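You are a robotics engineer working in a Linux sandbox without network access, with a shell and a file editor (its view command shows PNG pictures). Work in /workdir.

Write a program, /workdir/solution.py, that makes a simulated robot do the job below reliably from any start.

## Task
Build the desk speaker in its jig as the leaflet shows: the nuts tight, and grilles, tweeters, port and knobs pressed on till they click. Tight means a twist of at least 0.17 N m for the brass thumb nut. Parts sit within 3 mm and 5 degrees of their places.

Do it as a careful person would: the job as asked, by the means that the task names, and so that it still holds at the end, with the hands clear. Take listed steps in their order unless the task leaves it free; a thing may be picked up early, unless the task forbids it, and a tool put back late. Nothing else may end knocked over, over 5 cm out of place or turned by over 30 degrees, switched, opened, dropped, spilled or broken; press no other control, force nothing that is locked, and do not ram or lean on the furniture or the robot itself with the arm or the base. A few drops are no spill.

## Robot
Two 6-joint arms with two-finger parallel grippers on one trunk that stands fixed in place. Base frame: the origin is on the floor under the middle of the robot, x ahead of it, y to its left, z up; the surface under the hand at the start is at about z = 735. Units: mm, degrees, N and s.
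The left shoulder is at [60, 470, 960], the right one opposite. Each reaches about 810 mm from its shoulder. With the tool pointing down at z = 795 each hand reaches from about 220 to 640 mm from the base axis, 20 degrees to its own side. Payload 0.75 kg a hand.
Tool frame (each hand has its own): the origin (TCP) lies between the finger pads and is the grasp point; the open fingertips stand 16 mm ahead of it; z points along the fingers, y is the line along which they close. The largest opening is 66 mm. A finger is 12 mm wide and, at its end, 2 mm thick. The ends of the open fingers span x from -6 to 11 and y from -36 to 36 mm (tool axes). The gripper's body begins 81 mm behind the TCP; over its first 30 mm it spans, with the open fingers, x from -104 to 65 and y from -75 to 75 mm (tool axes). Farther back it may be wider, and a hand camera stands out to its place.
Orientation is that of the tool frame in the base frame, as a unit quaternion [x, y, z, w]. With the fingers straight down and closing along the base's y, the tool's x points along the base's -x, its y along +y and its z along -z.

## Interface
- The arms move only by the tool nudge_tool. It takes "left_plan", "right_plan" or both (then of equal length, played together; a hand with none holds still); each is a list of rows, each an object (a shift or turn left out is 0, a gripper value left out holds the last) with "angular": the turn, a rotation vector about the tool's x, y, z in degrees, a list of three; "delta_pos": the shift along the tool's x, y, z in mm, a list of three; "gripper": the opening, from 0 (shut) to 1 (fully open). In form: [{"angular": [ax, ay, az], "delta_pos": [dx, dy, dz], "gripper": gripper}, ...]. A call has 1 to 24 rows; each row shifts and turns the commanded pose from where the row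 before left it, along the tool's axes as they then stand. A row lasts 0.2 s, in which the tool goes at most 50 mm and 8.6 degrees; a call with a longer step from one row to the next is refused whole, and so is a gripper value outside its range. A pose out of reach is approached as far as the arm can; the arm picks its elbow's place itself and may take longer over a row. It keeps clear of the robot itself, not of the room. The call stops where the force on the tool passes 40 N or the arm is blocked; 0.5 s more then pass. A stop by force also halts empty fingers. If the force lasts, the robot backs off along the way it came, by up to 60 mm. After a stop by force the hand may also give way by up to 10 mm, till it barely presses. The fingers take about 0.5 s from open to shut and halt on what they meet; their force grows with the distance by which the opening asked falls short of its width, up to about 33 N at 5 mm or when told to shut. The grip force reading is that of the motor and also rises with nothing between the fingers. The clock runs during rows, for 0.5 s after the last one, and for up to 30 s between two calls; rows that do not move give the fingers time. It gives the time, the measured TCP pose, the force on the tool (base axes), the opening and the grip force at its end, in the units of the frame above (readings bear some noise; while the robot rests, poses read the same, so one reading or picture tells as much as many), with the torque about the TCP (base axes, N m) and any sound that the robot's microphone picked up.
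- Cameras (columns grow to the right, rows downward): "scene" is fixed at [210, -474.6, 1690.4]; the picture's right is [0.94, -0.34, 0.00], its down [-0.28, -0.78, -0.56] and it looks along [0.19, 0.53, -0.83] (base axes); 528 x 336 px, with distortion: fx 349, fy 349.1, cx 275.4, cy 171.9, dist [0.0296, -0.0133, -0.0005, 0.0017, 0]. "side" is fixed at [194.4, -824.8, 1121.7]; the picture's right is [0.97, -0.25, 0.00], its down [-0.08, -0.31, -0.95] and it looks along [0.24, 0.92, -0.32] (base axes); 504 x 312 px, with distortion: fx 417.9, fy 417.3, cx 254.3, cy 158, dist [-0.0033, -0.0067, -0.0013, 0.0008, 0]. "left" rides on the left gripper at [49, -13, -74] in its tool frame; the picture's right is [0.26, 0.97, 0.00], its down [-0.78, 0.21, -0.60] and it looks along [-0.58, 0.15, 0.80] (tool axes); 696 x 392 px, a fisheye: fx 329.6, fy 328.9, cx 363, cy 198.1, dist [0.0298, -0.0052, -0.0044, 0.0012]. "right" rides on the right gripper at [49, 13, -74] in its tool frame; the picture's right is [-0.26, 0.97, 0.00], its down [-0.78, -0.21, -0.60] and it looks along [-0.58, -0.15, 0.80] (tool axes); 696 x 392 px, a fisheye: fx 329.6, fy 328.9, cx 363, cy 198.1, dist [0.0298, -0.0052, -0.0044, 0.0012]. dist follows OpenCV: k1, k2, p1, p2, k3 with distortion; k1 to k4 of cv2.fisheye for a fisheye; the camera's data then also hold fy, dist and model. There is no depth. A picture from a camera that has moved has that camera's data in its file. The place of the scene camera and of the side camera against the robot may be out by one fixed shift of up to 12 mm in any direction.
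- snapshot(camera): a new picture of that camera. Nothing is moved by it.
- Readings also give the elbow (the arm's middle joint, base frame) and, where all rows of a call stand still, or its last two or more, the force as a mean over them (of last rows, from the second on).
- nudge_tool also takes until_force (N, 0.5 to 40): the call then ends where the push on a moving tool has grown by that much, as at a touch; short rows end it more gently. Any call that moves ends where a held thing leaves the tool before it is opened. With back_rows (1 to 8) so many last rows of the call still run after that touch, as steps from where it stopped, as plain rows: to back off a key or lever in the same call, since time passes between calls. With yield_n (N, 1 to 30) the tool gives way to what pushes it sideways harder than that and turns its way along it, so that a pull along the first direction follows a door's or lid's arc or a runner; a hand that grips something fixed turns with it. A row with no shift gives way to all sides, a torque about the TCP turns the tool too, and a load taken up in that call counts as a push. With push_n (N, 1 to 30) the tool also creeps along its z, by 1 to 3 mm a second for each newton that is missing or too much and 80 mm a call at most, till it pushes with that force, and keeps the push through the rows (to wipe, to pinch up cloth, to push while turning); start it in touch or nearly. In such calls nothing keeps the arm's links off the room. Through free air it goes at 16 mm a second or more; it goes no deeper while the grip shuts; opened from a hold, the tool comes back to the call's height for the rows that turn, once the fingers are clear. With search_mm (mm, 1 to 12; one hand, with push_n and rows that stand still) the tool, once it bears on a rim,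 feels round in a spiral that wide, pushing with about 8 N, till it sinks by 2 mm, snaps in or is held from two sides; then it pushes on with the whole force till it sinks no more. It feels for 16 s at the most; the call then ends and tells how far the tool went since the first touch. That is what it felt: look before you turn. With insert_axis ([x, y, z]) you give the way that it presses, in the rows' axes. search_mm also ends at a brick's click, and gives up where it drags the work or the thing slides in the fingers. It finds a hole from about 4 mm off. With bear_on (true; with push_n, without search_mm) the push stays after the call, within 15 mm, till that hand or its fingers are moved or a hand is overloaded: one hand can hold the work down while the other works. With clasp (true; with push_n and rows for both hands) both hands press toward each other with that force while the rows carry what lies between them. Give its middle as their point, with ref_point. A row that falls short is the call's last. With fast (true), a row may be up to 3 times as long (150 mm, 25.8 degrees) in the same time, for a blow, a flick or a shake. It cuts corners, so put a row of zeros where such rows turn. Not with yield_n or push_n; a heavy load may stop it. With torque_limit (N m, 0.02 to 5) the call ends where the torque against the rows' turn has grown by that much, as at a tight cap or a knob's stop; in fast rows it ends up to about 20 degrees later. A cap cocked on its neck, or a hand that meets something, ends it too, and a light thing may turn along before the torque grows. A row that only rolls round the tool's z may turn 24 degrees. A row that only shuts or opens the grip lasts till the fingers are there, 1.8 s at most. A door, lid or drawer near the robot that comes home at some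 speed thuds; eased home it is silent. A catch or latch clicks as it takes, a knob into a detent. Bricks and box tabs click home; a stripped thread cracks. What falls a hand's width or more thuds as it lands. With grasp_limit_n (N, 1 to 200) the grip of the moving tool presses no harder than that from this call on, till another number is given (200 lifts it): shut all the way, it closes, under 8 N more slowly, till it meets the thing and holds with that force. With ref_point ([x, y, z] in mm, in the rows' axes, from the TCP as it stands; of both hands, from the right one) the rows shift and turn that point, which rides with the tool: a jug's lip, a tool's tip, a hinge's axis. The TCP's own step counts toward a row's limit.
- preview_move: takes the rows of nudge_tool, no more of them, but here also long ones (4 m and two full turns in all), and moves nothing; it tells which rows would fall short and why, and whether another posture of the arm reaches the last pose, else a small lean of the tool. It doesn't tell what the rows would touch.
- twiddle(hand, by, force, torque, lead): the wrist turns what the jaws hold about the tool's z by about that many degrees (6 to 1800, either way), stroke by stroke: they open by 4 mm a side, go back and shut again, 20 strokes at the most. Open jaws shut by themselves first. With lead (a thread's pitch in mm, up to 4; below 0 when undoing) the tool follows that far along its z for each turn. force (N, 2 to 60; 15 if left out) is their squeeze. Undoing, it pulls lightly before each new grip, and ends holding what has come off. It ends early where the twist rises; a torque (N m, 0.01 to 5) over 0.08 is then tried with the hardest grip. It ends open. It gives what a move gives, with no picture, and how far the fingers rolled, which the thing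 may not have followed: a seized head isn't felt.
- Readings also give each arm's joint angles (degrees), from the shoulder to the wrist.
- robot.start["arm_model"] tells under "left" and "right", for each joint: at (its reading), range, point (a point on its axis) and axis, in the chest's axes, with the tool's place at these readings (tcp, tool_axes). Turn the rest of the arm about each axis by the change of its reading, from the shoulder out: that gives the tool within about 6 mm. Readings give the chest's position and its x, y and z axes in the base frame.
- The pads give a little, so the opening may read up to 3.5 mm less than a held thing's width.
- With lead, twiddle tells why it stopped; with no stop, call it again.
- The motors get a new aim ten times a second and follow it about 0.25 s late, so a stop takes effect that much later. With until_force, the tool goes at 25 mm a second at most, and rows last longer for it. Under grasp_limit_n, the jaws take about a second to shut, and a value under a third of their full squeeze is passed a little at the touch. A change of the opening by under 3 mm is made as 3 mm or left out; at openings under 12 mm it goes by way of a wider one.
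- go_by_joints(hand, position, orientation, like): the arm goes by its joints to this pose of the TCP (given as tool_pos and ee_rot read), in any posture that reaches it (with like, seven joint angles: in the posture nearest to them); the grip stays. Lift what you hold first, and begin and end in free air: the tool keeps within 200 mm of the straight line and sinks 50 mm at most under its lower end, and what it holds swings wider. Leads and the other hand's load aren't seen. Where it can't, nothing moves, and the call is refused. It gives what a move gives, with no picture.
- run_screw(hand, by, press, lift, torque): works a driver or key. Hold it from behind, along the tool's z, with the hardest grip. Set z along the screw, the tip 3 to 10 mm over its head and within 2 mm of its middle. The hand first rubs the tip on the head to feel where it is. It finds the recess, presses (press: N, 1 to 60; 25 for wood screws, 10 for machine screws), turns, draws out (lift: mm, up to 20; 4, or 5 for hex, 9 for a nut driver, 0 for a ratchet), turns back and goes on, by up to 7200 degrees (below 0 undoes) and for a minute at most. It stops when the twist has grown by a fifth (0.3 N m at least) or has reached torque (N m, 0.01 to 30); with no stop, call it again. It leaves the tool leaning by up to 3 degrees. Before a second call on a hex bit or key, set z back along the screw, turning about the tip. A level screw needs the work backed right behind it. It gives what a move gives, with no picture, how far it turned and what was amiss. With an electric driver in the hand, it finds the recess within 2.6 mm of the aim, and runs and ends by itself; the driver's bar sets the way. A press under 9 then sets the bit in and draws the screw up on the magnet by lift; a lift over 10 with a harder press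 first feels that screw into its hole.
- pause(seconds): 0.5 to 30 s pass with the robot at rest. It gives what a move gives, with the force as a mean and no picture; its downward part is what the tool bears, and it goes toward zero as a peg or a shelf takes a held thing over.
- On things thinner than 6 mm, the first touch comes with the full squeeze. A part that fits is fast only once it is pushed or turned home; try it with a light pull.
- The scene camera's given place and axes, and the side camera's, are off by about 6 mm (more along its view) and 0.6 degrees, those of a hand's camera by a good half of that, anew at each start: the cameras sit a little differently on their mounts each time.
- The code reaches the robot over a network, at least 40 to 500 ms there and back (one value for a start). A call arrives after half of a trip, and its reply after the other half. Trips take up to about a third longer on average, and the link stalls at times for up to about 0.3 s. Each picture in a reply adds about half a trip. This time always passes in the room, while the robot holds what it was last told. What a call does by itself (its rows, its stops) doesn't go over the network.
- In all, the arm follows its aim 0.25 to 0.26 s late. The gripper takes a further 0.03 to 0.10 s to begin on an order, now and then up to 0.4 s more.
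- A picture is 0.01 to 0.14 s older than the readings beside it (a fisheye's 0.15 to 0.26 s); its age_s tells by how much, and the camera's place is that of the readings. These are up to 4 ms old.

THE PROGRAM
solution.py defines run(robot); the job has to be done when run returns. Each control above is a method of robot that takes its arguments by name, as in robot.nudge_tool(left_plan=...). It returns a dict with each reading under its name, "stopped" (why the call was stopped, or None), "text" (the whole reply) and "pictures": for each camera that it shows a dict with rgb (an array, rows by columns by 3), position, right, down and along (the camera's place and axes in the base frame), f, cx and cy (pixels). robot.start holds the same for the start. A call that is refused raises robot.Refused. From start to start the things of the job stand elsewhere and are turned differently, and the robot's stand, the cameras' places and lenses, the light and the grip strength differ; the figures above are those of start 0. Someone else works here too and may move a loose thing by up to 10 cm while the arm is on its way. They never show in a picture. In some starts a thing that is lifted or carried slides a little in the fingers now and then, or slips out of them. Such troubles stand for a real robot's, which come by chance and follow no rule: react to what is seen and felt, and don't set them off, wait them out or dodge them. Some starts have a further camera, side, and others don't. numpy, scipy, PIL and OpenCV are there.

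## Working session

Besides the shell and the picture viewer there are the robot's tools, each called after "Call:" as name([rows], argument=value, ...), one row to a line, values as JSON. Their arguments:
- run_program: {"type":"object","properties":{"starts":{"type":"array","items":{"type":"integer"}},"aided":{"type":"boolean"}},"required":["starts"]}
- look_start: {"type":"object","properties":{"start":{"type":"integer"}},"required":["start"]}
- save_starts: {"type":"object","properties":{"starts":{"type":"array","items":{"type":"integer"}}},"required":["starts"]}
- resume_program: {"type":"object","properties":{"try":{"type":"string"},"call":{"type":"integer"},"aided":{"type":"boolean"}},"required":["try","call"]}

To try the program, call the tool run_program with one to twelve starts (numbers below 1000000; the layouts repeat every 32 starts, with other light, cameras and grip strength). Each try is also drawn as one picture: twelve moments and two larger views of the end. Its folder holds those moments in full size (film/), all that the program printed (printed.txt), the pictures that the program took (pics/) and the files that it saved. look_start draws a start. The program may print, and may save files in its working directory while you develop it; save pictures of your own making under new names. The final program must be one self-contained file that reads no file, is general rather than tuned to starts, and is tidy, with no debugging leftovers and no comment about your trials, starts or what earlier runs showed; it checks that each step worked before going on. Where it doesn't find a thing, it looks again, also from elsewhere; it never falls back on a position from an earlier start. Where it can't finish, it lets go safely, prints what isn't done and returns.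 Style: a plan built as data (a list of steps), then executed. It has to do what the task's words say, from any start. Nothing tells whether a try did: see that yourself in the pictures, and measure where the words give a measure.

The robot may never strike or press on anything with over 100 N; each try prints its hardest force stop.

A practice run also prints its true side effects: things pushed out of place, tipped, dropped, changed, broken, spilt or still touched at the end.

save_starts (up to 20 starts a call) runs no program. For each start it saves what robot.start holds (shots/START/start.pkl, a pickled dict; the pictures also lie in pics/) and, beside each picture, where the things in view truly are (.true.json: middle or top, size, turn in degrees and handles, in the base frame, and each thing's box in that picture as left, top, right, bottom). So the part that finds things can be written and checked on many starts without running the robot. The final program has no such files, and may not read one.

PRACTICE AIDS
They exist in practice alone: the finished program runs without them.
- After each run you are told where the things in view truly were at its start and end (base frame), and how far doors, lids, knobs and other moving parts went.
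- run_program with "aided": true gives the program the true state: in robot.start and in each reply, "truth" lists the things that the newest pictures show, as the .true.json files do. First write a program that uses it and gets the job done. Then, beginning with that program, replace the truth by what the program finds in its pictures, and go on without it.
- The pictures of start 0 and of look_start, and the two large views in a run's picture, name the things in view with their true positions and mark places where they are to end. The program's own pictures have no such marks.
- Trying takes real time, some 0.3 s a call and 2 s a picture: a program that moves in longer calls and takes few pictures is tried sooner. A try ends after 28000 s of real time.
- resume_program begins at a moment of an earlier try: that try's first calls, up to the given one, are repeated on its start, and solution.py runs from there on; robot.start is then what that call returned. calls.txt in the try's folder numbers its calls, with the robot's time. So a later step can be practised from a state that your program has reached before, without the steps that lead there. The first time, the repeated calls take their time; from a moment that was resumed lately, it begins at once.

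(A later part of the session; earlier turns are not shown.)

```bash
cd /workdir/src; cat d_models.py e_kin.py
```

```text
# ---------------------------------------------------------------------------------------------
# The kit. Each part's origin is the middle of its underside, its axes are the cabinet's when fitted
# ---------------------------------------------------------------------------------------------

GREY, PLY, WALNUT, SHADOW = (165, 165, 162), (235, 190, 130), (125, 85, 55), (45, 35, 25)
BLACK, BRASS, SILVER, WHITE = (35, 33, 32), (215, 165, 45), (215, 215, 215), (235, 232, 222)
RED, GREEN, BLUE, FOAM = (200, 25, 28), (20, 125, 55), (15, 100, 200), (215, 200, 105)
STEEL = (150, 155, 147)

CABINET_FOOT = TABLE - 0.7
FLOOR, RIM, FACE, STUD_TOP, SHAFT_TOP = 8.8, 69.7, 78.7, 87.0, 89.8
END_WALL = 135.5
SIGNS = (1, -1)
STUDS = [(-50, 120), (50, 120), (-50, -120), (50, -120)]


def cabinet_solids():
    solids = [box((-61, 61), (-131, 131), (0, FLOOR), (200, 160, 110), False)]
    solids += [cylinder(x, y, (RIM, STUD_TOP), 5, SILVER) for x, y in STUDS]
    for s in SIGNS:
        solids += [box((s * 61, s * 70), (-140, 140), (0, RIM), WALNUT),
                   box((-61, 61), (s * 131, s * 140), (0, RIM), WALNUT),
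                   box((s * 60.99, s * 61), (-131, 131), (FLOOR, FLOOR + 0.01), WALNUT),
                   box((-61, 61), (s * 130.99, s * 131), (FLOOR, FLOOR + 0.01), WALNUT),
                   cylinder(16, s * 21, (FLOOR, 17.7), 4, (170, 115, 20)),
                   box((-48.2, -3.8), (s * 33.9, s * 36.7), (FLOOR, 16.3), BLACK),
                   box((-48.2, -45.4), (s * 14.4, s * 36.7), (FLOOR, 16.3), BLACK),
                   box((-6.6, -3.8), (s * 14.4, s * 36.7), (FLOOR, 16.3), BLACK)]
        for u in SIGNS:
            solids += [box((u * 39.3, u * 61), (s * 109.3, s * 131), (FLOOR, RIM), PLY)]
            solids += [box((u * 55.1, u * 61), (s * 42 + k * 3.4, s * 42 + k * 8.5), (FLOOR, 66.9), PLY)
                       for k in SIGNS]
    return solids


def baffle_solids(z=0.0):
    holes = [(-26, 0, 28)] + [(x, y, 6.3) for x, y in STUDS]
    for s in SIGNS:
        holes += [(-18, s * 78, 42), (38, s * 78, 24), (39, s * 16, 9)]
    return [box((-70, 70), (-140, 140), (z, z + 9), (245, 195, 125))] + [
        spot(x, y, z + 9, diameter, SHADOW) for x, y, diameter in holes]


def closed_cabinet_solids():
    return [box((-70, 70), (-140, 140), (0, RIM), WALNUT), *baffle_solids(RIM),
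            *[cylinder(x, y, (FACE, STUD_TOP), 5, SILVER) for x, y in STUDS],
            *[cylinder(39, s * 16, (FACE, SHAFT_TOP - 1), 6, STEEL) for s in SIGNS]]


def amplifier_solids():
    solids = [box(span(0, 44.4), span(0, 56.8), (0, 1.6), GREEN), box((-19.1, -5.1), span(0, 21.6), (1.6, 20.5), BLACK)]
    for s in SIGNS:
        solids += [box(span(8, 17.3), span(s * 16, 15.3), (1.6, 24.55), (60, 130, 85), False),
                   box(span(8, 17.3), span(s * 16, 15.3), (24.55, 24.6), WHITE),
                   cylinder(8, s * 16, (24.6, 78.5), 6, STEEL), spot(8, s * 16, 80.5, 4.2, WHITE),
                   spot(-15, s * 21, 1.6, 4.3, (75, 85, 72))]
    return solids


def pad_shape(width):
    return Cushion(78, width, 28, FOAM)


OUTWARD_PITCHES = (0, 8, 16, 20, 24, 28, 32, 40)
PITCHES = OUTWARD_PITCHES + (-10, -20, -30)


class Grip:
    """Where the fingertips go on a part, how the hand may be turned there, and what counts against it."""

    def __init__(self, point, width, yaws=(0,), pitches=PITCHES, cost=0.0):
        self.point, self.width, self.cost = np.array(point, float), width, cost
        self.turns = list(product(yaws, pitches))

    def tool(self, yaw, pitch):
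        """The tool's pose in the part's axes, with the fingertips' lowest corner at the grip's height."""
        R = pointing(yaw, pitch)
        return pose(self.point + TIP_HALF_WIDTH * abs(R[2, 0]) * UP - R @ TIP, R)


class Kind:
    """A sort of part.

    outline: the height and size of its plainest rim. period: the least turn that leaves it the same.
    foot: the height that it lies at in the kit. crisp: whether its edges tell how far away it is.
    rim: the opening at which the fingertips bear on its rim, to press it home."""

    def __init__(self, name, shape, outline, colour, period, grips,
                 foot=TABLE, weight=0.3, squeeze=200, crisp=True, rim=None):
        self.name, self.shape, self.colour = name, shape, np.array(colour, float)
        self.level, self.size, self.period, self.grips = outline[0], outline[1:], period, grips
        self.foot, self.weight, self.squeeze, self.crisp, self.rim = foot, weight, squeeze, crisp, rim
        self.round = len(self.size) == 1
        self.height = self.shape.high[2]
        self.radius = self.size[0] / 2 if self.round else float(np.hypot(*self.shape.high[:2]))
        self.middle = self.height / 2 * UP


def round_kind(name, solids, level, diameter, colour, grip_height, rim=None):
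    return Kind(name, Shape(solids, 1.5), (level, diameter), colour, 15, [Grip((0, 0, grip_height), diameter)], rim=rim)


CABINET = Kind("cabinet", Shape(cabinet_solids()), (RIM, 140, 280), (150, 110, 70), 180, [])
CLOSED_CABINET = Shape(closed_cabinet_solids())
# One finger goes into the port's hole, and the more it slants, the farther forward.
BAFFLE = Kind("baffle", Shape(baffle_solids()), (9, 140, 280), PLY, 360,
              [Grip((-53.8, s * pitch / 6, pitch / 20 - 1), 32.5, (s * 90,), (pitch,), 0.4 * max(0, pitch - 28))
               for s in SIGNS for pitch in (0, 8, 16, 24, 28, 32, 36)], foot=TABLE + 20, weight=2.0)
AMPLIFIER = Kind("amplifier", Shape(amplifier_solids(), 2.0, plain=True), (1.6, 44.4, 56.8), (70, 125, 85), 360,
                 [Grip((8, 0, 12), 47.4, (0, 180)), Grip((4, 0, 17), 47.4, (0, 180), cost=0.8),
                  Grip((8, 0, 62), 38, (0, 180), cost=3.5)])
BATTERY = Kind("battery", Shape([box(span(0, 34.7), span(0, 63.2), (1, 18.3), BLUE),
                                 box(span(0, 16.4), span(0, 50.8), (18.3, 18.6), WHITE)], 2.0),
               (17, 37, 66), (100, 150, 210), 180,
               [Grip((0, y, z), 37, (90,), cost=0.03 * abs(y) + 0.2 * (z - 9))
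                for y in (0, 10, -10, 20, -20, 26, -26) for z in (9, 12)], weight=0.9)
# Held off its middle, a divider's near end shows to the camera.
DIVIDER = Kind("divider", Shape([box(span(0, 120), span(0, 4.9), (0, 60), PLY)], 2.0, plain=True),
               (60, 120.8, 6), PLY, 180,
               [Grip((-30, 0, z), 6, pitches=OUTWARD_PITCHES, cost=0.1 * (z - 35)) for z in (35, 43)],
               foot=TABLE + 5, crisp=False)
PAD = Kind("pad", pad_shape(45.5), (28, 78, 46), FOAM, 180,
           [Grip((x, 0, z), 44, pitches=[pitch for pitch in PITCHES if abs(x - 0.85 * pitch) <= 22],
                 cost=0.02 * abs(x) + 0.4 * (z - 18)) for x in (0, 7, -7, 14, -14) for z in (18, 21)],
           weight=0.0, squeeze=6, crisp=False)
NUT = round_kind("nut", [cylinder(0, 0, (0, 3), 10, BRASS, False), cylinder(0, 0, (3, 12.2), 24.5, BRASS),
                         spot(0, 0, 12.2, 6, SHADOW)], 12.2, 24.5, BRASS, 3.0)
DRIVER = round_kind("driver", [cylinder(0, 0, (0, 11), 32, BLACK), cylinder(0, 0, (11, 16), 33, BLACK, False),
                               cylinder(0, 0, (16, 21), 38, BLACK, False), cylinder(0, 0, (21, 29.2), 51.5, SILVER)],
                    29.2, 51.5, SILVER, 22.0)
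GRILLE = round_kind("grille", [cylinder(0, 0, (0, 14.2), 58, (45, 45, 45))], 14.2, 58, (60, 60, 60), 5.0, rim=50)
TWEETER = round_kind("tweeter", [cylinder(0, 0, (0, 10.5), 23, BLACK), cylinder(0, 0, (10.5, 19), 32.3, SILVER),
                                 spot(0, 0, 19, 21.4, (70, 68, 68))], 19, 32.3, (130, 130, 130), 11.5, rim=27)
PORT = round_kind("port", [cylinder(0, 0, (0, 35.4), 27.4, BLACK), cylinder(0, 0, (35.4, 42.1), 39, (50, 48, 46)),
                           spot(0, 0, 42.1, 26.9, (12, 12, 12))], 42.1, 39, BLACK, 35.5, rim=31)
KNOB = round_kind("knob", [cylinder(0, 0, (0, 15.5), 20.2, RED)], 15.5, 20.2, RED, 5.0, rim=8)

RACK_SLOTS = (22, -22)
RACK = Shape([box(span(0, 84), (y + s * 3.5, y + s * 13), (-5, 18), WALNUT, False) for s in SIGNS for y in RACK_SLOTS])
FULL_RACK = Kind("divider rack", Shape(RACK.solids + [box(span(0, 120.8), span(y, 6), (0, 60), PLY) for y in RACK_SLOTS]),
                 (60, 120.8, 50), (150, 115, 70), 180, [], foot=DIVIDER.foot)
REST = Shape([box(span(0, 140), span(0, 280), (-20, -0.1), GREY)])
JIG = Shape([box((u * 45, u * 95), (s * 115, s * 165), (0, 20), PLY) for u in SIGNS for s in SIGNS])

# ---------------------------------------------------------------------------------------------
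# The hand, in tool axes
# ---------------------------------------------------------------------------------------------

MIRROR = {"left": 1, "right": -1}
FULL_OPENING = 66.0
TIP = np.array([4.5, 0.0, 15.0])
TIP_HALF_WIDTH = 5.0
PINCH = TIP - 6 * UP
# Sections through a finger: z, its two ends along x, and its two faces outward of the opening.
FINGER = [(14.3, (-0.5, 9.5), (0.0, 1.8)), (-38.0, (-19.0, 20.1), (4.8, 22.9)),
          (-50.0, (-23.5, 28.0), (5.0, 36.0)), (-81.0, (-34.0, 30.0), (6.0, 38.0))]
# The undersides of the left hand's body, its far bracket and its camera: two ends as x and z, and the span along y.
HAND_FACES = [((-32, -81), (34, -81), (-75, 75)), ((-32, -105), (-104, -98), (-25, 25)),
              ((34, -86), (57, -69), (-30, 1)), ((57, -69), (76, -85), (-30, 1))]


def finger_pieces(width):
    """The corners of the convex pieces of both fingers."""
    return [np.array([(x, s * (width / 2 + y), z) for z, xs, ys in pair for x in xs for y in ys])
            for s in SIGNS for pair in zip(FINGER, FINGER[1:])]


class FingerOutline:
    """The dark outline of the open fingers, as a hand's own camera sees it."""

    def __init__(self, width):
        (z0, x0, y0), (z1, x1, y1) = FINGER[:2]
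        lines = [((x1[0], y1[0], z1), (x0[0], y0[0], z0), 18), ((x0[0], y0[0], z0), (x0[1], y0[0], z0), 4),
                 ((x0[1], y0[1] * 0.7, z0), (x1[1], y1[1], z1), 22)]
        rows = []
        for s in SIGNS:
            for start, end, count in lines:
                start, end = ((np.add(p, (0, width / 2, 0))) * (1, s, 1) for p in (start, end))
                along = np.linspace(0, 1, count + 2)[1:-1, None]
                rows.append(np.c_[start + along * (end - start), np.tile(-s * unit(end - start), (count, 1))])
        self.rows = np.vstack(rows)

    def seen(self, view, T, others=(), most=None):
        return self.rows, unit(np.ones((len(self.rows), 3)))


def hand_points(side, width):
    """Points spread over the fingers and over the underside of the hand's body."""
    points = []
    for (z0, xs0, ys0), (z1, xs1, ys1) in zip(FINGER, FINGER[1:]):
        for s in np.linspace(0, 1, int((z0 - z1) / 3.5)):
            xs, ys = np.add(xs0, s * np.subtract(xs1, xs0)), np.add(ys0, s * np.subtract(ys1, ys0))
            points += [(x, sign * (width / 2 + y), z0 + s * (z1 - z0))
                       for x in np.linspace(*xs, 5) for y in ys for sign in SIGNS]
    for start, end, ys in HAND_FACES:
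        points += [(x, MIRROR[side] * y, z) for x, z in np.linspace(start, end, 7)
                   for y in np.linspace(*ys, 5 + (ys[1] - ys[0]) // 12)]
    return np.array(points)

# ---------------------------------------------------------------------------------------------
# The arms' geometry, and what the cameras teach about where the hands truly are
# ---------------------------------------------------------------------------------------------

SIDES = ("left", "right")
SHOULDER = {"left": np.array([60.0, 470.0, 960.0]), "right": np.array([60.0, -470.0, 960.0])}
UPPER_ARM, FOREARM, HAND = np.array([59.55, 0.0, 300.0]), 300.0, 199.7
LONGEST_STRETCH, STRAIGHTEST_ELBOW = 603.5, 26.0
JOINT_SIGNS = {"left": np.array([-1, 1, 1, -1, 1, -1]), "right": np.ones(6)}
FINGERS_DOWN = np.diag([-1.0, 1.0, -1.0])


def pointing(yaw=0.0, pitch=0.0):
    """Fingers down, pitched away from the camera's side."""
    return rot_z(yaw) @ rot_y(-pitch) @ FINGERS_DOWN


def chain(side, q):
    """A point on each joint's axis, the axes, and the tool's pose."""
    waist = rot_z(q[0])
    upper = waist @ rot_y(q[1])
    fore = upper @ rot_y(q[2])
    rolled = fore @ rot_z(q[3])
    bent = rolled @ rot_y(q[4])
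    elbow = SHOULDER[side] + upper @ UPPER_ARM
    wrist = elbow + FOREARM * fore[:, 2]
    points = np.array([SHOULDER[side], SHOULDER[side], elbow, wrist, wrist, wrist])
    axes = np.array([UP, waist[:, 1], waist[:, 1], fore[:, 2], rolled[:, 1], bent[:, 2]])
    return points, axes, pose(wrist + HAND * bent[:, 2], bent @ rot_z(q[5]))


def wrist_of(T):
    return T[:3, 3] - HAND * T[:3, 2]


def stretch(side, T):
    return float(np.linalg.norm(wrist_of(T) - SHOULDER[side]))


def joints_of(side, T, longest=605.7):
    """The six joint angles that give the pose, or come nearest to it."""
    w = wrist_of(T) - SHOULDER[side]
    upper, crook = np.linalg.norm(UPPER_ARM), np.arctan2(UPPER_ARM[0], UPPER_ARM[2])
    cosine = (min(w @ w, longest ** 2) - upper ** 2 - FOREARM ** 2) / (2 * upper * FOREARM)
    bend = np.arccos(np.clip(cosine, -1, 1))
    lift = np.arctan2(np.hypot(w[0], w[1]), w[2]) - np.arctan2(FOREARM * np.sin(bend), upper + FOREARM * cosine)
    arm = np.degrees([np.arctan2(w[1], w[0]), lift - crook, bend + crook])
    M = (rot_z(arm[0]) @ rot_y(arm[1] + arm[2])).T @ T[:3, :3]
    hand = np.arctan2(M[1, 2], M[0, 2]), np.arccos(np.clip(M[2, 2], -1, 1)), np.arctan2(M[2, 1], -M[2, 0])
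    return np.r_[arm, np.degrees(hand)]


def jacobian(side, q, point):
    """How a point of the hand shifts (mm) and turns (degrees) for a degree of each joint."""
    points, axes, _ = chain(side, q)
    return np.vstack([np.radians(np.cross(axes, point - points)).T, axes.T])


def blended_joints(side, angles, T):
    """The joint angles that best agree with their own coarse readings and with the tool's read pose."""
    q = np.array(angles, float)[[0, 1, 3, 4, 5, 6]] * JOINT_SIGNS[side]
    tool = chain(side, q)[2]
    weights = 1 / np.array([0.06, 0.06, 0.06, 0.06, 0.06, 0.06])
    J = jacobian(side, q, tool[:3, 3]) * weights[:, None]
    return q + np.linalg.solve(J.T @ J + np.eye(6) / 0.035 ** 2, J.T @ (twist_between(tool, T, tool[:3, 3]) * weights))


def weight_torques(side, q):
    """The torque (N m) of the arm's own weight about each joint."""
    points, axes, tool = chain(side, q)
    centres = np.array([(points[1] + 2 * points[2]) / 3, (points[2] + points[3]) / 2, apply(tool, (-15, 0, -115))])
    masses = np.array([0.8, 0.75, 0.9]) * (np.array([1, 2, 5]) >= np.arange(6)[:, None])
    arms = masses @ centres - masses.sum(1)[:, None] * points
    return 0.00981 * (arms[:, 0] * axes[:, 1] - arms[:, 1] * axes[:, 0])


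def picture_pose(picture):
    axes = np.array([picture["right"], picture["down"], picture["along"]], float).T
    return pose(picture["position"], Rotation.from_matrix(axes).as_matrix())


class Calibration:
    """A Kalman filter over each arm's joint offsets, its sag, its camera's turn, and the cabinet's place."""

    ARM_GUESS = [0, 0, 0, 0, 0, 0, 0, 0, -0.3, 0, -0.15, 0]
    ARM_DOUBT = [2.0, 1.5, 2.0, 2.0, 2.0, 2.0, 0.12, 0.2, 0.5, 0.3, 0.3, 0.3]
    MISFIT = np.diag(np.square([0.7, 0.7, 0.7, 0.15, 0.15, 0.15]))
    USUAL_TORQUES = np.array([7.5, 3.5, 0.15])

    def __init__(self):
        self.x = np.r_[self.ARM_GUESS * 2, 0.0, 0.0, 0.0]
        self.P = np.diag(np.square(self.ARM_DOUBT * 2 + [30.0, 30.0, 5.0]))
        self.mount = {}

    def _own(self, side, x=None):
        return (self.x if x is None else x)[12 * SIDES.index(side):][:12]

    def _errors(self, side, q, x=None):
        own = self._own(side, x)
        errors = own[:6].copy()
        errors[[1, 2, 4]] += own[6:9] * (weight_torques(side, q)[[1, 2, 4]] - self.USUAL_TORQUES)
        return errors

    def tool(self, side, q, x=None):
        """The true pose of the tool when the joints read q."""
        return chain(side, q + self._errors(side, q, x))[2]

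    def camera(self, side, q, x=None):
        return self.tool(side, q, x) @ turned(self.mount[side], rot(self._own(side, x)[9:]), TIP)

    def joints(self, side, T):
        """What the joints read when the tool is truly at T."""
        true = joints_of(side, T, LONGEST_STRETCH)
        return true - self._errors(side, true - self._errors(side, true))

    def longest(self, side):
        """How far the wrist truly is from the shoulder at the straightest that the elbow goes."""
        return stretch(side, chain(side, np.array([0, 0, STRAIGHTEST_ELBOW + self._own(side)[2], 0, 0, 0]))[2])

    def cabinet(self, x=None):
        x = self.x if x is None else x
        return upright(x[24], x[25], CABINET_FOOT, x[26])

    def _sighting(self, side, q, x, seen):
        camera = self.camera(side, q, x)
        return twist_between(self.cabinet(x), camera @ seen, camera[:3, 3])

    def _slopes(self, side, q, x, seen):
        now = self._sighting(side, q, x, seen)
        H = np.zeros((6, 27))
        for i in [*range(12 * SIDES.index(side), 12 * SIDES.index(side) + 12), 24, 25, 26]:
            H[:, i] = (self._sighting(side, q, x + 0.01 * np.eye(27)[i], seen) - now) * 100
        return now, H

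    def doubt(self, side, q):
        """The covariance of where the cabinet shows, as a twist about the camera."""
        H = self._slopes(side, q, self.x, inv(self.camera(side, q)) @ self.cabinet())[1]
        return H @ self.P @ H.T + self.MISFIT

    def learn(self, side, q, seen, information):
        """Takes in a sighting: the cabinet's pose in the camera's axes."""
        noise = np.linalg.inv(information + 1e-3 * np.eye(6)) + self.MISFIT
        x = self.x
        for _ in range(3):
            miss, H = self._slopes(side, q, x, seen)
            gain = self.P @ H.T @ np.linalg.inv(H @ self.P @ H.T + noise)
            x = self.x + gain @ (H @ (x - self.x) - miss)
        self.x, self.P = x, self.P - gain @ H @ self.P


def find_mount(pictures, given):
    """The camera's true pose in tool axes, from where the open fingers stay dark in its pictures."""
    view = View(dict(pictures[0], rgb=np.max([picture["rgb"] for picture in pictures], 0)), given)
    fingers, best = FingerOutline(FULL_OPENING), Fit(pose())
    for start in sorted(product(range(-12, 13, 3), repeat=3), key=np.linalg.norm)[:400]:
        fit = view.fit(fingers, pose(start), [3.5, 3.5, 3.5, 0.25, 0.25, 0.25], view.eye, (), (12, 8, 5, 3, 2), pose())
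        best = max(best, fit, key=lambda fit: fit.share)
        if best.share > 0.97:
            break
    trace("mount", best.share, twist_between(given, inv(best.T) @ given, TIP))
    return inv(best.T) @ given
```

```bash
cd /workdir/src; cat f_find.py g_arms.py
```

```text
# ---------------------------------------------------------------------------------------------
# Finding parts in a picture
# ---------------------------------------------------------------------------------------------

class Plan:
    """A picture redrawn from above for one height, with the direction of its edges."""

    def __init__(self, view, z, region, step):
        (x0, x1), (y0, y1) = region
        self.origin, self.step = np.array([x0, y0]), step
        columns, rows = int((x1 - x0) / step / 8) + 1, int((y1 - y0) / step / 8) + 1
        x, y = np.meshgrid(x0 + step * (8 * np.arange(columns) + 3.5), y0 + step * (8 * np.arange(rows) + 3.5))
        pixels = view.project(np.dstack([x, y, z + 0 * x])).astype(np.float32)
        pixels = cv2.resize(pixels, (8 * columns, 8 * rows), interpolation=cv2.INTER_LINEAR)
        self.image = cv2.GaussianBlur(cv2.remap(view.image, pixels, None, cv2.INTER_LINEAR), (0, 0), 0.7)
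        self.shown = cv2.erode(cv2.remap(view.free, pixels, None, cv2.INTER_NEAREST), np.ones((3, 3)))
        dx, dy = (cv2.Sobel(self.image, cv2.CV_32F, a, 1 - a) / 8 for a in (1, 0))
        xx, xy, yy = (dx * dx).sum(2), (dx * dy).sum(2), (dy * dy).sum(2)
        faint = np.square(0.018 * (np.linalg.norm(self.image, axis=2) + 60))
        self.field = [part * self.shown / (xx + yy + faint) for part in (xx - yy, 2 * xy)]

    def outline_scores(self, size, yaw):
        """How well an outline of this size and turn matches the edges about each place."""
        if len(size) == 1:
            normal = np.linspace(0, 2 * np.pi, 90, False)
            points = size[0] / 2 * np.c_[np.cos(normal), np.sin(normal)]
        else:
            a, b = (np.arange(-length / 2 + 1, length / 2, 1.0) for length in size)
            points = np.vstack([np.c_[a, 0 * a + s * size[1] / 2] for s in SIGNS]
                               + [np.c_[0 * b + s * size[0] / 2, b] for s in SIGNS]) @ rot_z(yaw)[:2, :2].T
            normal = np.radians(yaw + np.r_[np.full(2 * len(a), 90), np.zeros(2 * len(b))])
        cells = np.rint(points / self.step).astype(int)
        half = np.abs(cells).max()
        total = 0
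        for field, weights in zip(self.field, (np.cos(2 * normal), np.sin(2 * normal))):
            kernel = np.zeros((2 * half + 1, 2 * half + 1), np.float32)
            np.add.at(kernel, (cells[:, 1] + half, cells[:, 0] + half), weights / len(points))
            total = total + cv2.filter2D(field, -1, kernel, borderType=cv2.BORDER_CONSTANT)
        return total


def colour_gap(seen, expected):
    """How unlike two colours are: hue counts for much, brightness for little."""
    a, b = np.log(seen + 25), np.log(expected + 25)
    light = (a - b).mean(-1)
    hue = np.linalg.norm(a - b - light[..., None], axis=-1)
    vivid = np.linalg.norm(b - b.mean(-1, keepdims=True), axis=-1)
    return np.hypot(hue / (0.22 + 0.55 * vivid), light / 0.9)


def white_balance(view):
    """The gains that make the table look grey."""
    colours = view.image[::4, ::4][view.free[::4, ::4] > 0]
    dull = colours[(np.ptp(colours, axis=1) < 0.16 * colours.max(1)) & (colours.mean(1) > 70)]
    return np.array(GREY) / np.median(dull, 0) if len(dull) > 200 else np.ones(3)


def likeness(view, shape, T, others=()):
    """The share of the shape's pixels in sight that have its colours, and the share in sight."""
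    ends = np.array([shape.low, shape.high])
    corners = view.project(apply(T, [(x, y, z) for x in ends[:, 0] for y in ends[:, 1] for z in ends[:, 2]]))
    pixels = np.dstack(np.meshgrid(*np.linspace(corners.min(0), corners.max(0), 28).T)).reshape(-1, 2)
    rays = view.rays(pixels)
    whole = np.isfinite(shape.cast(apply(inv(T), view.eye), rays @ T[:3, :3])[0])
    _, colours, which = cast_scene([(shape, T), *others], view.eye, rays)
    shown = (which == 0) & view.shows(pixels)
    if shown.sum() < 5:
        return 0.0, 0.0
    gaps = colour_gap(view.sample(pixels[shown]) * view.gains, colours[shown])
    return float(np.mean(1 / (1 + gaps ** 4))), shown.sum() / whole.sum()


def candidates(view, kind, region, foot=TABLE, yaws=None, most=6, free=lambda T: True):
    """Places where the picture shows the outline and the colour of a kind of part."""
    step = 3.0 if kind.radius > 100 else 1.5
    plan = Plan(view, foot + kind.level, region, step)
    inner = max(3, int(0.6 * min(kind.size) / step))
    fitting = colour_gap(cv2.blur(plan.image, (inner, inner)) * view.gains, kind.colour) < 1.6
    if not (fitting & (plan.shown > 0)).any():
        return []
    if yaws is None:
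        yaws = [0] if kind.round else np.arange(0, 180, max(3, 300 / kind.radius))
    scores = np.array([plan.outline_scores(kind.size, yaw) for yaw in yaws])
    best = scores.max(0) * fitting
    apart = 2 * int(max(8, min(kind.size) / 3) / step) + 1
    peaks = np.argwhere((best == cv2.dilate(best, np.ones((apart, apart)))) & (best > 0.2))
    found = [(best[v, u], upright(*(plan.origin + step * np.array([u, v])), foot, yaws[scores[:, v, u].argmax()]))
             for v, u in peaks[np.argsort(-best[tuple(peaks.T)])[:8 * most]]]
    return [(score, T) for score, T in found if free(T)][:most]

# ---------------------------------------------------------------------------------------------
# Moving the soft arms
# ---------------------------------------------------------------------------------------------

JOINT_STIFFNESS = np.array([0.75, 4.6, 4.0, 0.18, 0.7, 0.18])  # N m a degree
TRAVEL, GENTLE, CREEP = 32.0, 12.0, 3.5  # millimetres a row
TURN_SPEED = 6.5  # degrees a row
MOST_ROLL, LEAST_BEND, MOST_SPIN = 125.0, 22.0, 165.0  # of the wrist's three joints
MOST_ROWS = 24
NO_FORCE = np.zeros(3)


class Trouble(Exception):
    """Something did not go as planned."""


class Lost(Trouble):
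    """A part is not where it was thought to be."""


def joint_lag(side, q, heading):
    """How far each joint's command has to lead it while it moves in its heading."""
    weight = weight_torques(side, q)
    sag = np.array([0, -0.14, 0, 0, 0, 0]) - weight * (0, 0.126, 0.125, 0.3, 0.2, 0)
    return sag + heading * np.array([0.15, 0.18 + 0.083 * weight[1], 0.36, 0.15, 0.17, 0.14])


def lead_for(side, q, force, point):
    """How far each joint's command has to lead it for a point of the hand to press with that force."""
    J = jacobian(side, q, apply(chain(side, q)[2], point))
    return np.degrees(J[:3].T @ force) / 1000 / JOINT_STIFFNESS


def yaw_and_tilt(T):
    R = T[:3, :3] @ FINGERS_DOWN
    return yaw_of(R), rotvec(rot_z(-yaw_of(R)) @ R)


def within_reach(side, T, longest):
    """The pose, drawn level toward the shoulder till the arm reaches it."""
    w = wrist_of(T) - SHOULDER[side]
    excess = np.hypot(w[0], w[1]) - np.sqrt(max(longest ** 2 - w[2] ** 2, 1))
    return shifted(T, -max(excess, 0) * unit(w * (1, 1, 0)))


def strain(side, path):
    """By how many degrees a path takes the wrist nearer to its limits than it is at the ends."""
    roll, bend, spin = np.array([joints_of(side, path(s))[3:] for s in np.linspace(0, 1, 17)]).T
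    excess = np.array([np.abs(roll) - MOST_ROLL, LEAST_BEND - bend, np.abs(np.unwrap(spin, period=360)) - MOST_SPIN])
    return np.maximum(excess.max(1) - np.maximum(excess[:, [0, -1]].max(1), 0), 0).sum() + 360 * (excess[2, -1] > 20)


def straight(side, A, B, longest):
    """The path from A to B. The hand turns the way round that its wrist allows, if need be pointing down meanwhile."""
    (yaw_a, tilt_a), (yaw_b, tilt_b) = yaw_and_tilt(A), yaw_and_tilt(B)

    def path(turn, righting):
        def at(s):
            tilt = (tilt_a + s * (tilt_b - tilt_a)) * (1 - righting * np.sin(np.pi * s))
            R = rot_z(yaw_a + s * turn) @ rot(tilt) @ FINGERS_DOWN
            return within_reach(side, pose(A[:3, 3] + s * (B[:3, 3] - A[:3, 3]), R), longest)
        return at

    short = wrap(yaw_b - yaw_a)
    paths = [path(turn, righting) for turn in (short, short - np.copysign(360, short)) for righting in (0, 0.5, 1)]
    return paths[0] if strain(side, paths[0]) < 1 else min(paths, key=lambda at: round(strain(side, at)))


def paced(path, speed, turn_speed=TURN_SPEED):
    """Poses along a path, one for each row, in runs that start and end softly."""
    marks = np.linspace(0, 1, 21)
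    poses = [path(s) for s in marks]
    steps = [twist_between(A, B, A[:3, 3]) for A, B in zip(poses, poses[1:])]
    effort = np.cumsum([0] + [max(np.linalg.norm(step[:3]) / speed, np.linalg.norm(step[3:]) / turn_speed, 1e-6)
                              for step in steps])
    runs = int(np.ceil(effort[-1] / 18))
    count = int(np.ceil(effort[-1] / runs + 1.6))
    ramp = np.minimum(np.arange(count), np.arange(count)[::-1]) + 1
    share = np.cumsum(np.minimum(ramp / 3, 1))
    return [[path(s) for s in np.interp((run + share / share[-1]) / runs * effort[-1], effort, marks)]
            for run in range(runs)]


class Motion:
    """The rows of one hand's move. Each joint's command leads it by its friction, its sag and the force to be borne."""

    def __init__(self, arms, side, fast=False):
        self.arms, self.side, self.fast, self.rows = arms, side, fast, []
        self.aim, self.reached, self.heading = arms.aim[side], arms.joints(side), np.zeros(6)

    def to(self, T, force=NO_FORCE, point=TIP):
        """Takes the tool to a true pose, where a point of the hand presses with a force."""
        side, (weight, middle) = self.side, self.arms.load[self.side]
        q = self.arms.calibration.joints(side, T)
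        push = lead_for(side, q, force, point)
        moving = np.abs(q - self.reached) > 0.025
        self.heading = np.where(moving, np.sign(q - self.reached), np.where(np.abs(push) > 0.4, np.sign(push), self.heading))
        self.reached = np.where(moving, q, self.reached)
        goal = chain(side, q + joint_lag(side, q, self.heading) + lead_for(side, q, weight * UP, middle) + push)[2]
        step = twist_between(self.aim, goal, self.aim[:3, 3])
        count = int(max(np.linalg.norm(step[:3]) / 49, np.linalg.norm(step[3:]) / 8.5) / (3 if self.fast else 1)) + 1
        for left in range(count, 0, -1):
            step = inv(self.aim) @ goal
            shift, turn = np.round(step[:3, 3] / left, 1), np.round(rotvec(step[:3, :3]) / left, 2)
            self.rows.append({"delta_pos": shift.tolist(), "angular": turn.tolist()})
            self.aim = self.aim @ pose(shift, rot(turn))
        return self

    def through(self, poses, force=NO_FORCE, point=TIP):
        for T in poses:
            self.to(T, force, point)
        return self

    def grip(self, opening, wait=True):
        """Sets the opening, in a row of its own or along with the first one."""
        if wait:
            self.rows.append({})
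        self.rows[-1 if wait else 0]["gripper"] = float(np.clip(opening / FULL_OPENING, 0, 1))
        return self

    def rest(self, count):
        self.rows += [{} for _ in range(count)]
        return self


class Arms:
    """Keeps the arms' readings and commands, and takes the hands to true poses."""

    def __init__(self, robot):
        self.robot, self.reply = robot, robot.start
        self.calibration = Calibration()
        self.given = {side: inv(self.reading(side)) @ picture_pose(robot.start["pictures"][side]) for side in SIDES}
        self.aim = {side: self.reading(side) for side in SIDES}
        self.anchored = dict.fromkeys(SIDES, False)
        self.load = dict.fromkeys(SIDES, (0.0, TIP))
        self.gripped = dict.fromkeys(SIDES)
        self.snaps = 0

    def reading(self, side):
        return pose(self.reply[side + "_tool_pos"], Rotation.from_quat(self.reply[side + "_ee_rot"]).as_matrix())

    def joints(self, side):
        return blended_joints(side, self.reply[side + "_joint angles"], self.reading(side))

    def tool(self, side):
        return self.calibration.tool(side, self.joints(side))

    def width(self, side):
        return float(self.reply[side + "_width"])

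    def twist(self, side):
        """The clockwise torque about the upright that the last joint is bearing."""
        along = self.reading(side)[:3, 2]
        return float(np.dot(self.reply[side + "_torque"], along) / along[2])

    def call(self, control, **arguments):
        try:
            self.reply = getattr(self.robot, control)(**arguments)
        except self.robot.Refused as refusal:
            raise Trouble(f"{control} was refused: {refusal}") from refusal
        self.snaps += "snap" in self.reply["text"] or "click" in self.reply["text"]

    def anchor(self, side):
        """Puts the command at a known pose after a stop has moved it. The hand has to be in free air."""
        if self.anchored[side] and self.joints(side)[4] > 0:
            return
        q = joints_of(side, self.reading(side))
        T = chain(side, q + joint_lag(side, q, np.zeros(6)))[2]
        position, orientation = T[:3, 3].round(1), Rotation.from_matrix(T[:3, :3]).as_quat().round(3)
        with suppress(Trouble):
            self.call("go_by_joints", hand=side, position=position.tolist(), orientation=orientation.tolist(),
                      like=np.insert(q * JOINT_SIGNS[side], 2, 0).round(1).tolist())
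            self.aim[side], self.anchored[side] = pose(position, Rotation.from_quat(orientation).as_matrix()), True

    def play(self, *motions, **options):
        """Runs the hands' motions together. Tells whether all rows ran."""
        length = max(len(motion.rows) for motion in motions)
        if any(motion.fast for motion in motions):
            options["fast"] = True
        for motion in motions:
            self.aim[motion.side] = motion.rest(length - len(motion.rows)).aim
        for first in range(0, length, MOST_ROWS):
            self.call("nudge_tool", **options, **{
                motion.side + "_plan": motion.rows[first:first + MOST_ROWS] for motion in motions})
            stopped = self.reply["stopped"] or "out of reach" in self.reply["text"]
            for side in (motion.side for motion in motions):
                if stopped:
                    self.aim[side], self.anchored[side] = self.reading(side), False
                if self.gripped[side] and (self.width(side) < 0.6 * self.gripped[side]
                                           or "left the tool" in self.reply["text"]):
                    self.unload(side)
                    raise Lost("it slipped out of the fingers")
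            if stopped:
                return False
        return True

    def unload(self, side):
        self.load[side], self.gripped[side] = (0.0, TIP), None

    def path(self, side, A, B):
        return straight(side, A, B, self.calibration.longest(side))

    def follow(self, side, path, speed, opening=None, rest=0, force=NO_FORCE, point=TIP):
        runs = paced(path, speed)
        for run in runs:
            motion = Motion(self, side).through(run, force, point).rest(rest if run is runs[-1] else 0)
            if not self.play(motion if opening is None else motion.grip(opening, wait=False)):
                return False
        return True

    def go(self, side, T, speed=TRAVEL, **options):
        """Moves a hand straight to a true pose. Tells whether nothing stopped it."""
        return self.follow(side, self.path(side, self.tool(side), T), speed, **options)

    def go_both(self, goals, rest=0):
        self.play(*[Motion(self, side).through(sum(paced(self.path(side, self.tool(side), goal), TRAVEL), [])).rest(rest)
                    for side, goal in goals.items()])

    def rise(self, side, height, speed=GENTLE, **options):
        return self.go(side, lifted(self.tool(side), height), speed, **options)

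    def press(self, side, forces, point, slide=np.zeros(3)):
        """Bears down at a point of the hand, harder by stages till something snaps. Tells whether it did.

        slide: how far the hand is moved along during a stage."""
        snaps, last = self.snaps, 2.0
        for force in forces:
            here, motion = self.tool(side), Motion(self, side)
            for share in np.linspace(0, 1, int((force - last) / 2.5 + np.linalg.norm(slide) / 2) + 2)[1:]:
                motion.to(shifted(here, share * slide), -(last + share * (force - last)) * UP, point)
            ran, last = self.play(motion.rest(2)), force
            trace("press", force, twist_between(here, self.tool(side), apply(here, point)), self.reply[side + "_force"])
            if self.snaps > snaps or not ran:
                break
        if ran:
            here, motion = self.tool(side), Motion(self, side)
            for force in np.linspace(last, 0, int(last / 5) + 2)[1:]:
                motion.to(here, -force * UP, point)
            self.play(motion.rest(1))
        return self.snaps > snaps

    def snapshot(self, side):
        """A picture of a hand's camera. The hand has to be at rest."""
        try:
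            return self.robot.snapshot(camera=side)["pictures"][side]
        except self.robot.Refused as refusal:
            raise Trouble(f"no picture: {refusal}") from refusal

    def look(self, side, picture=None):
        return HandView(self.calibration, side, picture or self.snapshot(side), self.given[side], self.width(side))


class HandView(View):
    """A picture with the joint readings that it was taken at, and with the fingers masked."""

    def __init__(self, calibration, side, picture, given, width):
        self.side, self.q = side, joints_of(side, picture_pose(picture) @ inv(given))
        super().__init__(picture, calibration.camera(side, self.q))
        self.tool = calibration.tool(side, self.q)
        for corners in finger_pieces(width):
            self.hide(apply(self.tool, corners))
        self.gains = white_balance(self)

    def recalibrate(self, calibration):
        self.T, self.tool = calibration.camera(self.side, self.q), calibration.tool(self.side, self.q)
```

```bash
cd /workdir/src; cat h_bench.py i_plan.py
```

```text
# ---------------------------------------------------------------------------------------------
# The bench: what lies where
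# ---------------------------------------------------------------------------------------------

CABINET_REGION = ((300, 700), (-250, 320))
KIT_REGION = ((-250, 170), (-545, 520))  # from the cabinet; another job's things lie beyond
STANDS_BEGIN, TRUNK_FRONT = 165.0, 185.0
# In the order in which they are looked for: how many the kit has, and the least quality of a sighting.
KIT = {BAFFLE: (1, 0.42), GRILLE: (2, 0.42), TWEETER: (2, 0.45), NUT: (4, 0.5), KNOB: (2, 0.45), BATTERY: (1, 0.3),
       PORT: (1, 0.52), DRIVER: (2, 0.45), AMPLIFIER: (1, 0.4), FULL_RACK: (1, 0.35), PAD: (2, 0.45)}


class Part:
    def __init__(self, kind, T):
        self.kind, self.T, self.fitted = kind, T, False


def covers(shape, T, point, margin):
    """Whether a point lies within a margin of a shape's footprint."""
    local = apply(inv(T), point)[:2]
    if not len(shape.boxes):
        return np.linalg.norm(local) < shape.high[0] + margin
    return bool(np.all((local > shape.low[:2] - margin) & (local < shape.high[:2] + margin)))


def quality(view, kind, fit, others):
    like, in_sight = likeness(view, kind.shape, fit.T, others)
    return fit.share * like * min(1.0, in_sight / 0.6)


def sightings(view, kind, region, others, foot=None, taken=()):
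    """The poses at which a picture shows a part of this kind, each with its quality."""
    def free(T):
        return not any(covers(shape, U, T[:3, 3], 0.6 * min(kind.size) / 2) for shape, U in taken)

    found = []
    for _, T in candidates(view, kind, region, kind.foot if foot is None else foot, free=free):
        leeway = [5, 5, 1.5, 0.3, 0.3, 0.01 if kind.round else 6]
        fits = [view.search(kind.shape, U, leeway, None, 20, others) if kind.shape.plain
                else view.fit(kind.shape, U, leeway, None, others, (4, 3, 2))
                for U in (T @ upright(0, 0, 0, yaw) for yaw in range(0, kind.period, 90))]
        found.append(max(((quality(view, kind, fit, others), fit.T) for fit in fits), key=lambda pair: pair[0]))
    return found


def best_places(found, least, apart):
    """Joins the sightings of one thing. Those that several pictures agree on come first."""
    places = []
    for score, T in sorted(found, key=lambda pair: -pair[0]):
        twin = next((place for place in places if distance(place[1], T) < apart), None)
        if twin is not None:
            twin[0].append(score)
        elif score > least:
            places.append(([score], T))
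    places.sort(key=lambda place: -place[0][0] - 0.3 * sum(place[0][1:2]))
    trace("places", [(np.round(scores[:3], 2).tolist(), T[:2, 3].round().tolist()) for scores, T in places])
    return [T for _, T in places]


class Bench:
    def __init__(self, calibration):
        self.calibration, self.parts, self.fixtures, self.host = calibration, [], [], CABINET.shape
        self.awkward = []  # the tool's poses at which the step in hand has failed

    @property
    def cabinet(self):
        return self.calibration.cabinet()

    def loose(self, kind):
        return [part for part in self.parts if part.kind is kind and not part.fitted]

    def lacking(self):
        return [kind for kind, (count, _) in KIT.items()
                if len(self.loose(DIVIDER if kind is FULL_RACK else kind)) < count]

    def others(self, *without):
        """The parts as pairs of shape and pose."""
        return [(part.kind.shape, part.T) for part in self.parts if part not in without]

    def things(self, *without):
        return [(self.host, self.cabinet), *self.others(*without)]

    def mark_fitted(self, part, seat):
        """Once the baffle is on, it and what it covers count as the cabinet."""
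        part.fitted, part.T = True, self.cabinet @ seat
        if part.kind is BAFFLE:
            self.host, self.parts = CLOSED_CABINET, [part for part in self.parts if not part.fitted]

    def region(self):
        return np.array(KIT_REGION) + self.cabinet[:2, 3:]

    def find_cabinet(self, views):
        fits = [(view.search(CABINET.shape, T, [12, 12, 12, 4, 4, 4], view.eye, 16), view) for view in views
                for _, T in candidates(view, CABINET, CABINET_REGION, yaws=np.arange(-30, 31, 3), most=3)]
        fit, view = max(fits, key=lambda pair: pair[0].share * min(pair[0].count, 400), default=(Fit(None), None))
        trace("cabinet", fit.share, fit.count)
        if fit.share < 0.62 or fit.count < 200:
            return False
        self.calibration.x[24:] = *fit.T[:2, 3], yaw_of(fit.T)
        self.calibration.learn(view.side, view.q, inv(view.T) @ fit.T, fit.information)
        return True

    def calibrate(self, views):
        """Learns the arms' errors from where the empty cabinet shows in the pictures."""
        for view in sorted(views, key=lambda view: np.linalg.norm(view.eye - self.cabinet[:3, 3])):
            view.recalibrate(self.calibration)
            fit = view.search(CABINET.shape, self.cabinet, [12, 12, 12, 4, 4, 4], view.eye, 50)
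            trace("calibrate", view.side, fit.share, fit.count, twist_between(self.cabinet, fit.T, view.eye))
            if fit.share > 0.55 and fit.count > 100:
                self.calibration.learn(view.side, view.q, inv(view.T) @ fit.T, fit.information)

    def find_parts(self, views):
        """Adds the parts that are still lacking, as far as the pictures show them."""
        for view in views:
            view.recalibrate(self.calibration)
        for kind in self.lacking():
            least = KIT[kind][1]
            region, things = self.region(), self.things()
            if kind.foot > TABLE or kind is PAD:
                region[0, 1] -= 45
            found = [pair for view in views for pair in sightings(view, kind, region, things, taken=things + self.fixtures)]
            trace("kind", kind.name)
            for T in best_places(found, least, max(14, 0.4 * min(kind.size))):
                if kind in self.lacking() and not any(
                        covers(kind.shape, part.T, T[:3, 3], 12) for part in self.loose(kind)):
                    self.add(kind, upright(*T[:2, 3], kind.foot, yaw_of(T)))

    def find_stray(self, view, kind, near):
        """Gives the part that the picture shows about a place: on the table, on its stand, or in or on the cabinet."""
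        things, region = self.things(), near[:2, None] + (-150, 150)
        found = [pair for foot in {TABLE, kind.foot}
                 for pair in sightings(view, kind, region, things, foot, things + self.fixtures * (foot == TABLE))]
        inner = CABINET_FOOT + (FACE if self.host is CLOSED_CABINET else FLOOR)
        found += [(score, T) for score, T in sightings(view, kind, region, things, inner, things[1:])
                  if covers(self.host, self.cabinet, T[:3, 3], 0)]
        places = best_places(found, KIT.get(kind, KIT[FULL_RACK])[1], 14)
        if not places:
            return None
        self.parts.append(Part(kind, levelled(places[0])))
        return self.parts[-1]

    def add(self, kind, T):
        if kind is FULL_RACK:
            self.fixtures.append((RACK, T))
            self.parts += [Part(DIVIDER, T @ pose((0, y, 0))) for y in RACK_SLOTS]
        else:
            self.fixtures += [(REST, T)] if kind is BAFFLE else []
            self.parts.append(Part(kind, T))

    def relief(self, *without):
        return Relief(self.things(*without) + self.fixtures + [(JIG, self.cabinet)], self.cabinet[0, 3] + STANDS_BEGIN)


class Relief:
    """A map of the heights of the things on the bench, as they are and grown by some margins."""

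    CORNER, CELLS = np.array([100, -800]), (750, 1600)
    MARGINS, PENALTIES = (0, 2, 5, 11), np.array([20.0, 3.0, 1.2, 0.5])

    def __init__(self, things, stands):
        self.stands = stands
        heights = np.full(self.CELLS[::-1], TABLE - 1, np.float32)
        tops = [(apply(T, size[5] * UP)[2], self._outline(kind, size, T))
                for shape, T in things for kind, size, _, _ in shape.solids]
        for top, outline in sorted(tops, key=lambda pair: pair[0]):
            cv2.fillConvexPoly(heights, np.rint(16 * (outline - self.CORNER)).astype(np.int32), float(top), shift=4)
        self.heights = np.array([cv2.dilate(heights, cv2.getStructuringElement(cv2.MORPH_ELLIPSE, (2 * m + 1,) * 2))
                                 for m in self.MARGINS])

    @staticmethod
    def _outline(kind, size, T):
        if kind == "box":
            return apply(T, size[[[0, 1, 5], [3, 1, 5], [3, 4, 5], [0, 4, 5]]])[:, :2]
        angle = np.linspace(0, 2 * np.pi, 20, False)
        return apply(T, size[[0, 1, 5]] + size[3] * np.c_[np.cos(angle), np.sin(angle), 0 * angle])[:, :2]

    def depths(self, points):
        """How far the points lie below the surface at the most, for each margin."""
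        cells = np.clip(np.rint(points[:, :2] - self.CORNER).astype(int), 0, np.array(self.CELLS) - 1)
        return (self.heights[:, cells[:, 1], cells[:, 0]] - points[:, 2]).max(1)

    def top_under(self, point):
        """The height of the highest thing within a hand's breadth of a point."""
        return float(self.depths(point * (1, 1, 0) + np.array([(x, y, 0) for x in (-40, 0, 40) for y in (-40, 0, 40)]))[-1])

    def overreach(self, points):
        """How far the points reach into where the leaflet and the other stands may be."""
        high = points[points[:, 2] > TABLE + 30]
        return (high[:, 0] - self.stands - np.minimum(0.3 * (high[:, 2] - TABLE), 35)).max(initial=0)

    def penalty(self, points):
        """What it counts against a pose that its points come near things, the stands or the trunk."""
        near = 0.08 * max(0, TRUNK_FRONT - points[:, 0].min())
        return self.PENALTIES @ np.clip(self.depths(points) / 8, 0, 5) ** 0.5 + 0.15 * self.overreach(points) + near

# ---------------------------------------------------------------------------------------------
# Choosing how to hold a part, and by which way it gets to its place
# ---------------------------------------------------------------------------------------------

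PICK_SLACK, RELEASE_SLACK = 11.0, 6.0
RELAY_COST = 5.0
LONGEST_STROKE = 240
BACKED_OFF = pose((15, 0, -70))


class Slant:
    """A turn of a part about its lowest corner, with a shift that keeps that corner off the walls till it is so deep.

    righting: row by row, the shares of the turn and of the shift, and a swing to the side in degrees."""

    def __init__(self, corner, turn, shift, depth=0.0, righting=()):
        self.corner, self.turn, self.shift = (np.array(vector, float) for vector in (corner, turn, shift))
        self.depth, self.righting = depth, righting

    def pose(self, turn=1.0, shift=1.0, swing=0.0):
        return shifted(turned(pose(), rot_z(swing) @ rot(turn * self.turn), self.corner), shift * self.shift)


SQUARE = Slant((0, 0, 0), (0, 0, 0), (0, 0, 0))


class Step:
    """A part and its seat in the cabinet's axes.

    entry: how far over the seat it may first touch. finish: how it is fixed there.
    release: how it lies in the seat when it is let go. slant: how it is held to get one corner in first.
    hover: where it is held for the first look, from its first touch. stop: another seat to change grip in.
    slack: how far aside of the seat it may show at the end."""

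    def __init__(self, kind, seat, entry=0.0, finish="set_down", release=SQUARE, slant=SQUARE, hover=(0, 0, 9),
                 stop=None, slack=4.5):
        self.kind, self.entry, self.finish, self.slant, self.slack = kind, entry, finish, slant, slack
        self.seat, self.hover = pose(seat) if np.ndim(seat) == 1 else seat, np.array(hover, float)
        self.release = self.seat @ release.pose()
        self.stop = stop and Step(kind, stop, entry, finish, release, slant, hover)

    def approach(self, cabinet):
        return shifted(cabinet @ self.release @ self.slant.pose(), self.entry * UP + self.hover)


class Hold:
    """A hand on a part. G is the tool's pose in the part's axes; stroke is how far it can turn the part in its seat."""

    def __init__(self, side, grip, turn):
        self.side, self.grip, self.pitch, self.stroke = side, grip, turn[1], 0
        self.G = self.planned = grip.tool(*turn)
        self.cost = grip.cost + 0.05 * max(self.pitch, -2 * self.pitch)


class Leg:
    """One carry, to a step's seat. At each end the part counts as turned within its symmetry as the hold needs."""

    def __init__(self, cost, hold=None, step=None, first_turn=None, last_turn=None):
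        self.cost, self.hold, self.step, self.first_turn, self.last_turn = cost, hold, step, first_turn, last_turn


def posture_cost(side, T, longest):
    """What it counts against a pose that the arm is near its limits there."""
    spare = longest - stretch(side, T)
    if spare < 2:
        return np.inf
    _, lift, elbow, roll, bend, spin = joints_of(side, T)
    if lift > 67.5 or elbow > 165 or abs(roll) > 115 or not 24 < bend < 118 or abs(spin) > 158:
        return np.inf
    return max(0, 16 - spare) / 6 + max(0, lift - 63) / 4 + max(0, 50 - bend) / 12 + (spin / 110) ** 2


def shortlist(table):
    """The two cheapest holds for each arm and pitch, the cheapest first."""
    holds = []
    for hold in sorted(table, key=lambda hold: table[hold][0]):
        if sum((other.side, other.pitch) == (hold.side, hold.pitch) for other in holds) < 2:
            holds.append(hold)
    return holds


class Planner:
    """Its tables give, for each hold that works at a place, the cost and the part's best turn for it."""

    def __init__(self, bench, part):
        self.bench, self.part, self.kind, self.relief = bench, part, part.kind, bench.relief(part)
        self.longest = {side: bench.calibration.longest(side) for side in SIDES}
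        self.turns = [upright(0, 0, 0, -yaw) for yaw in range(0, 360, self.kind.period)]
        self.points = {(side, slack): hand_points(side, min(FULL_OPENING, self.kind.grips[0].width + slack))
                       for side in SIDES for slack in (PICK_SLACK, RELEASE_SLACK)}

    def cost(self, hold, T, approach, slack, bound=np.inf):
        side, grasp = hold.side, T @ hold.G
        cost = posture_cost(side, approach @ hold.G, self.longest[side]) + hold.cost
        if cost >= bound or any(np.isinf(posture_cost(side, U, self.longest[side])) for U in (grasp, grasp @ BACKED_OFF)):
            return np.inf
        for failed in self.bench.awkward:
            twist = twist_between(failed, grasp, failed[:3, 3])
            cost += 4 * np.exp(-np.sum(np.square(twist / (60, 60, 60, 20, 20, 20))))
        return cost + self.relief.penalty(apply(grasp, self.points[side, slack]))

    def table(self, holds, T, approach, slack):
        table = {}
        for hold in holds:
            for turn in self.turns:
                bound = table.get(hold, (np.inf,))[0]
                cost = self.cost(hold, T @ turn, approach @ turn, slack, bound)
                if cost < bound:
                    table[hold] = cost, turn
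        return table

    def taking(self, holds, T):
        return self.table(holds, T, lifted(T, self.kind.height + 10), PICK_SLACK)

    def giving(self, holds, step):
        cabinet = self.bench.cabinet
        if step.finish == "screw_on":
            return self.turning(holds, cabinet @ step.release, step.approach(cabinet))
        return self.table(holds, cabinet @ step.release, step.approach(cabinet), RELEASE_SLACK)

    def turning(self, holds, T, approach):
        """For a nut, the best turn is the one from which the hand can go on clockwise the farthest."""
        table = {}
        for hold in holds:
            costs = [self.cost(hold, T @ turn, approach @ turn, PICK_SLACK) for turn in self.turns] * 2
            spins = [joints_of(hold.side, T @ turn @ hold.G)[5] for turn in self.turns] * 2
            for first, turn in enumerate(self.turns):
                for last in range(first + 1, first + LONGEST_STROKE // self.kind.period + 1):
                    if abs(spins[last] - spins[last - 1]) > 60:
                        break
                    stroke = (last - first) * self.kind.period
                    cost = max(costs[first:last + 1]) + 500 / stroke
                    if cost < table.get(hold, (np.inf,))[0]:
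                        table[hold], hold.stroke = (cost, turn), stroke
        return table

    def stops(self, step):
        """Where the part may be put down for a while: a free seat, or a free place on the table between the arms."""
        cabinet = self.bench.cabinet
        seats = [stop for stop in [step.stop]
                 if stop and all(distance(part.T, cabinet @ stop.seat) > 20 for part in self.bench.parts)]
        if self.kind.foot > TABLE:
            return seats
        angle = np.linspace(0, 2 * np.pi, 24, False)
        disc = np.vstack([r * np.c_[np.cos(angle), np.sin(angle), 0 * angle]
                          for r in np.linspace(0, self.kind.radius, 5)])
        spots = [upright(cabinet[0, 3] - back, aside, TABLE) for aside in sorted(range(-200, 201, 20), key=abs)
                 for back in (190, 165, 140, 115)]
        chosen = []
        for T in spots:
            if all(distance(T, U) > 30 for U in chosen) and self.relief.depths(apply(T, disc))[-1] < 0:
                chosen.append(T)
        return seats + [Step(self.kind, inv(cabinet) @ T @ upright(0, 0, 0, yaw), hover=(0, 0, 14))
                        for T in chosen[:12] for yaw in range(0, self.kind.period, 30)]

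    def first_leg(self, step):
        """The first carry of the best way to a step's seat, straight or by a stop where the grip is changed."""
        holds = [Hold(side, grip, turn) for side in SIDES for grip in self.kind.grips for turn in grip.turns]
        taking, giving = self.taking(holds, self.part.T), self.giving(holds, step)
        best = min((Leg(taking[hold][0] + giving[hold][0], hold, step, taking[hold][1], giving[hold][1])
                    for hold in taking if hold in giving), key=lambda leg: leg.cost, default=Leg(np.inf))
        first, second = shortlist(taking), shortlist(giving)
        if first and second and best.cost > taking[first[0]][0] + giving[second[0]][0] + RELAY_COST:
            for stop in self.stops(step):
                again = self.taking(second, self.bench.cabinet @ stop.seat)
                onward = RELAY_COST + min((again[hold][0] + giving[hold][0] for hold in again), default=np.inf)
                for hold, (cost, turn) in self.giving(first, stop).items():
                    if taking[hold][0] + cost + onward < best.cost:
                        best = Leg(taking[hold][0] + cost + onward, hold, stop, taking[hold][1], turn)
        return best
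```

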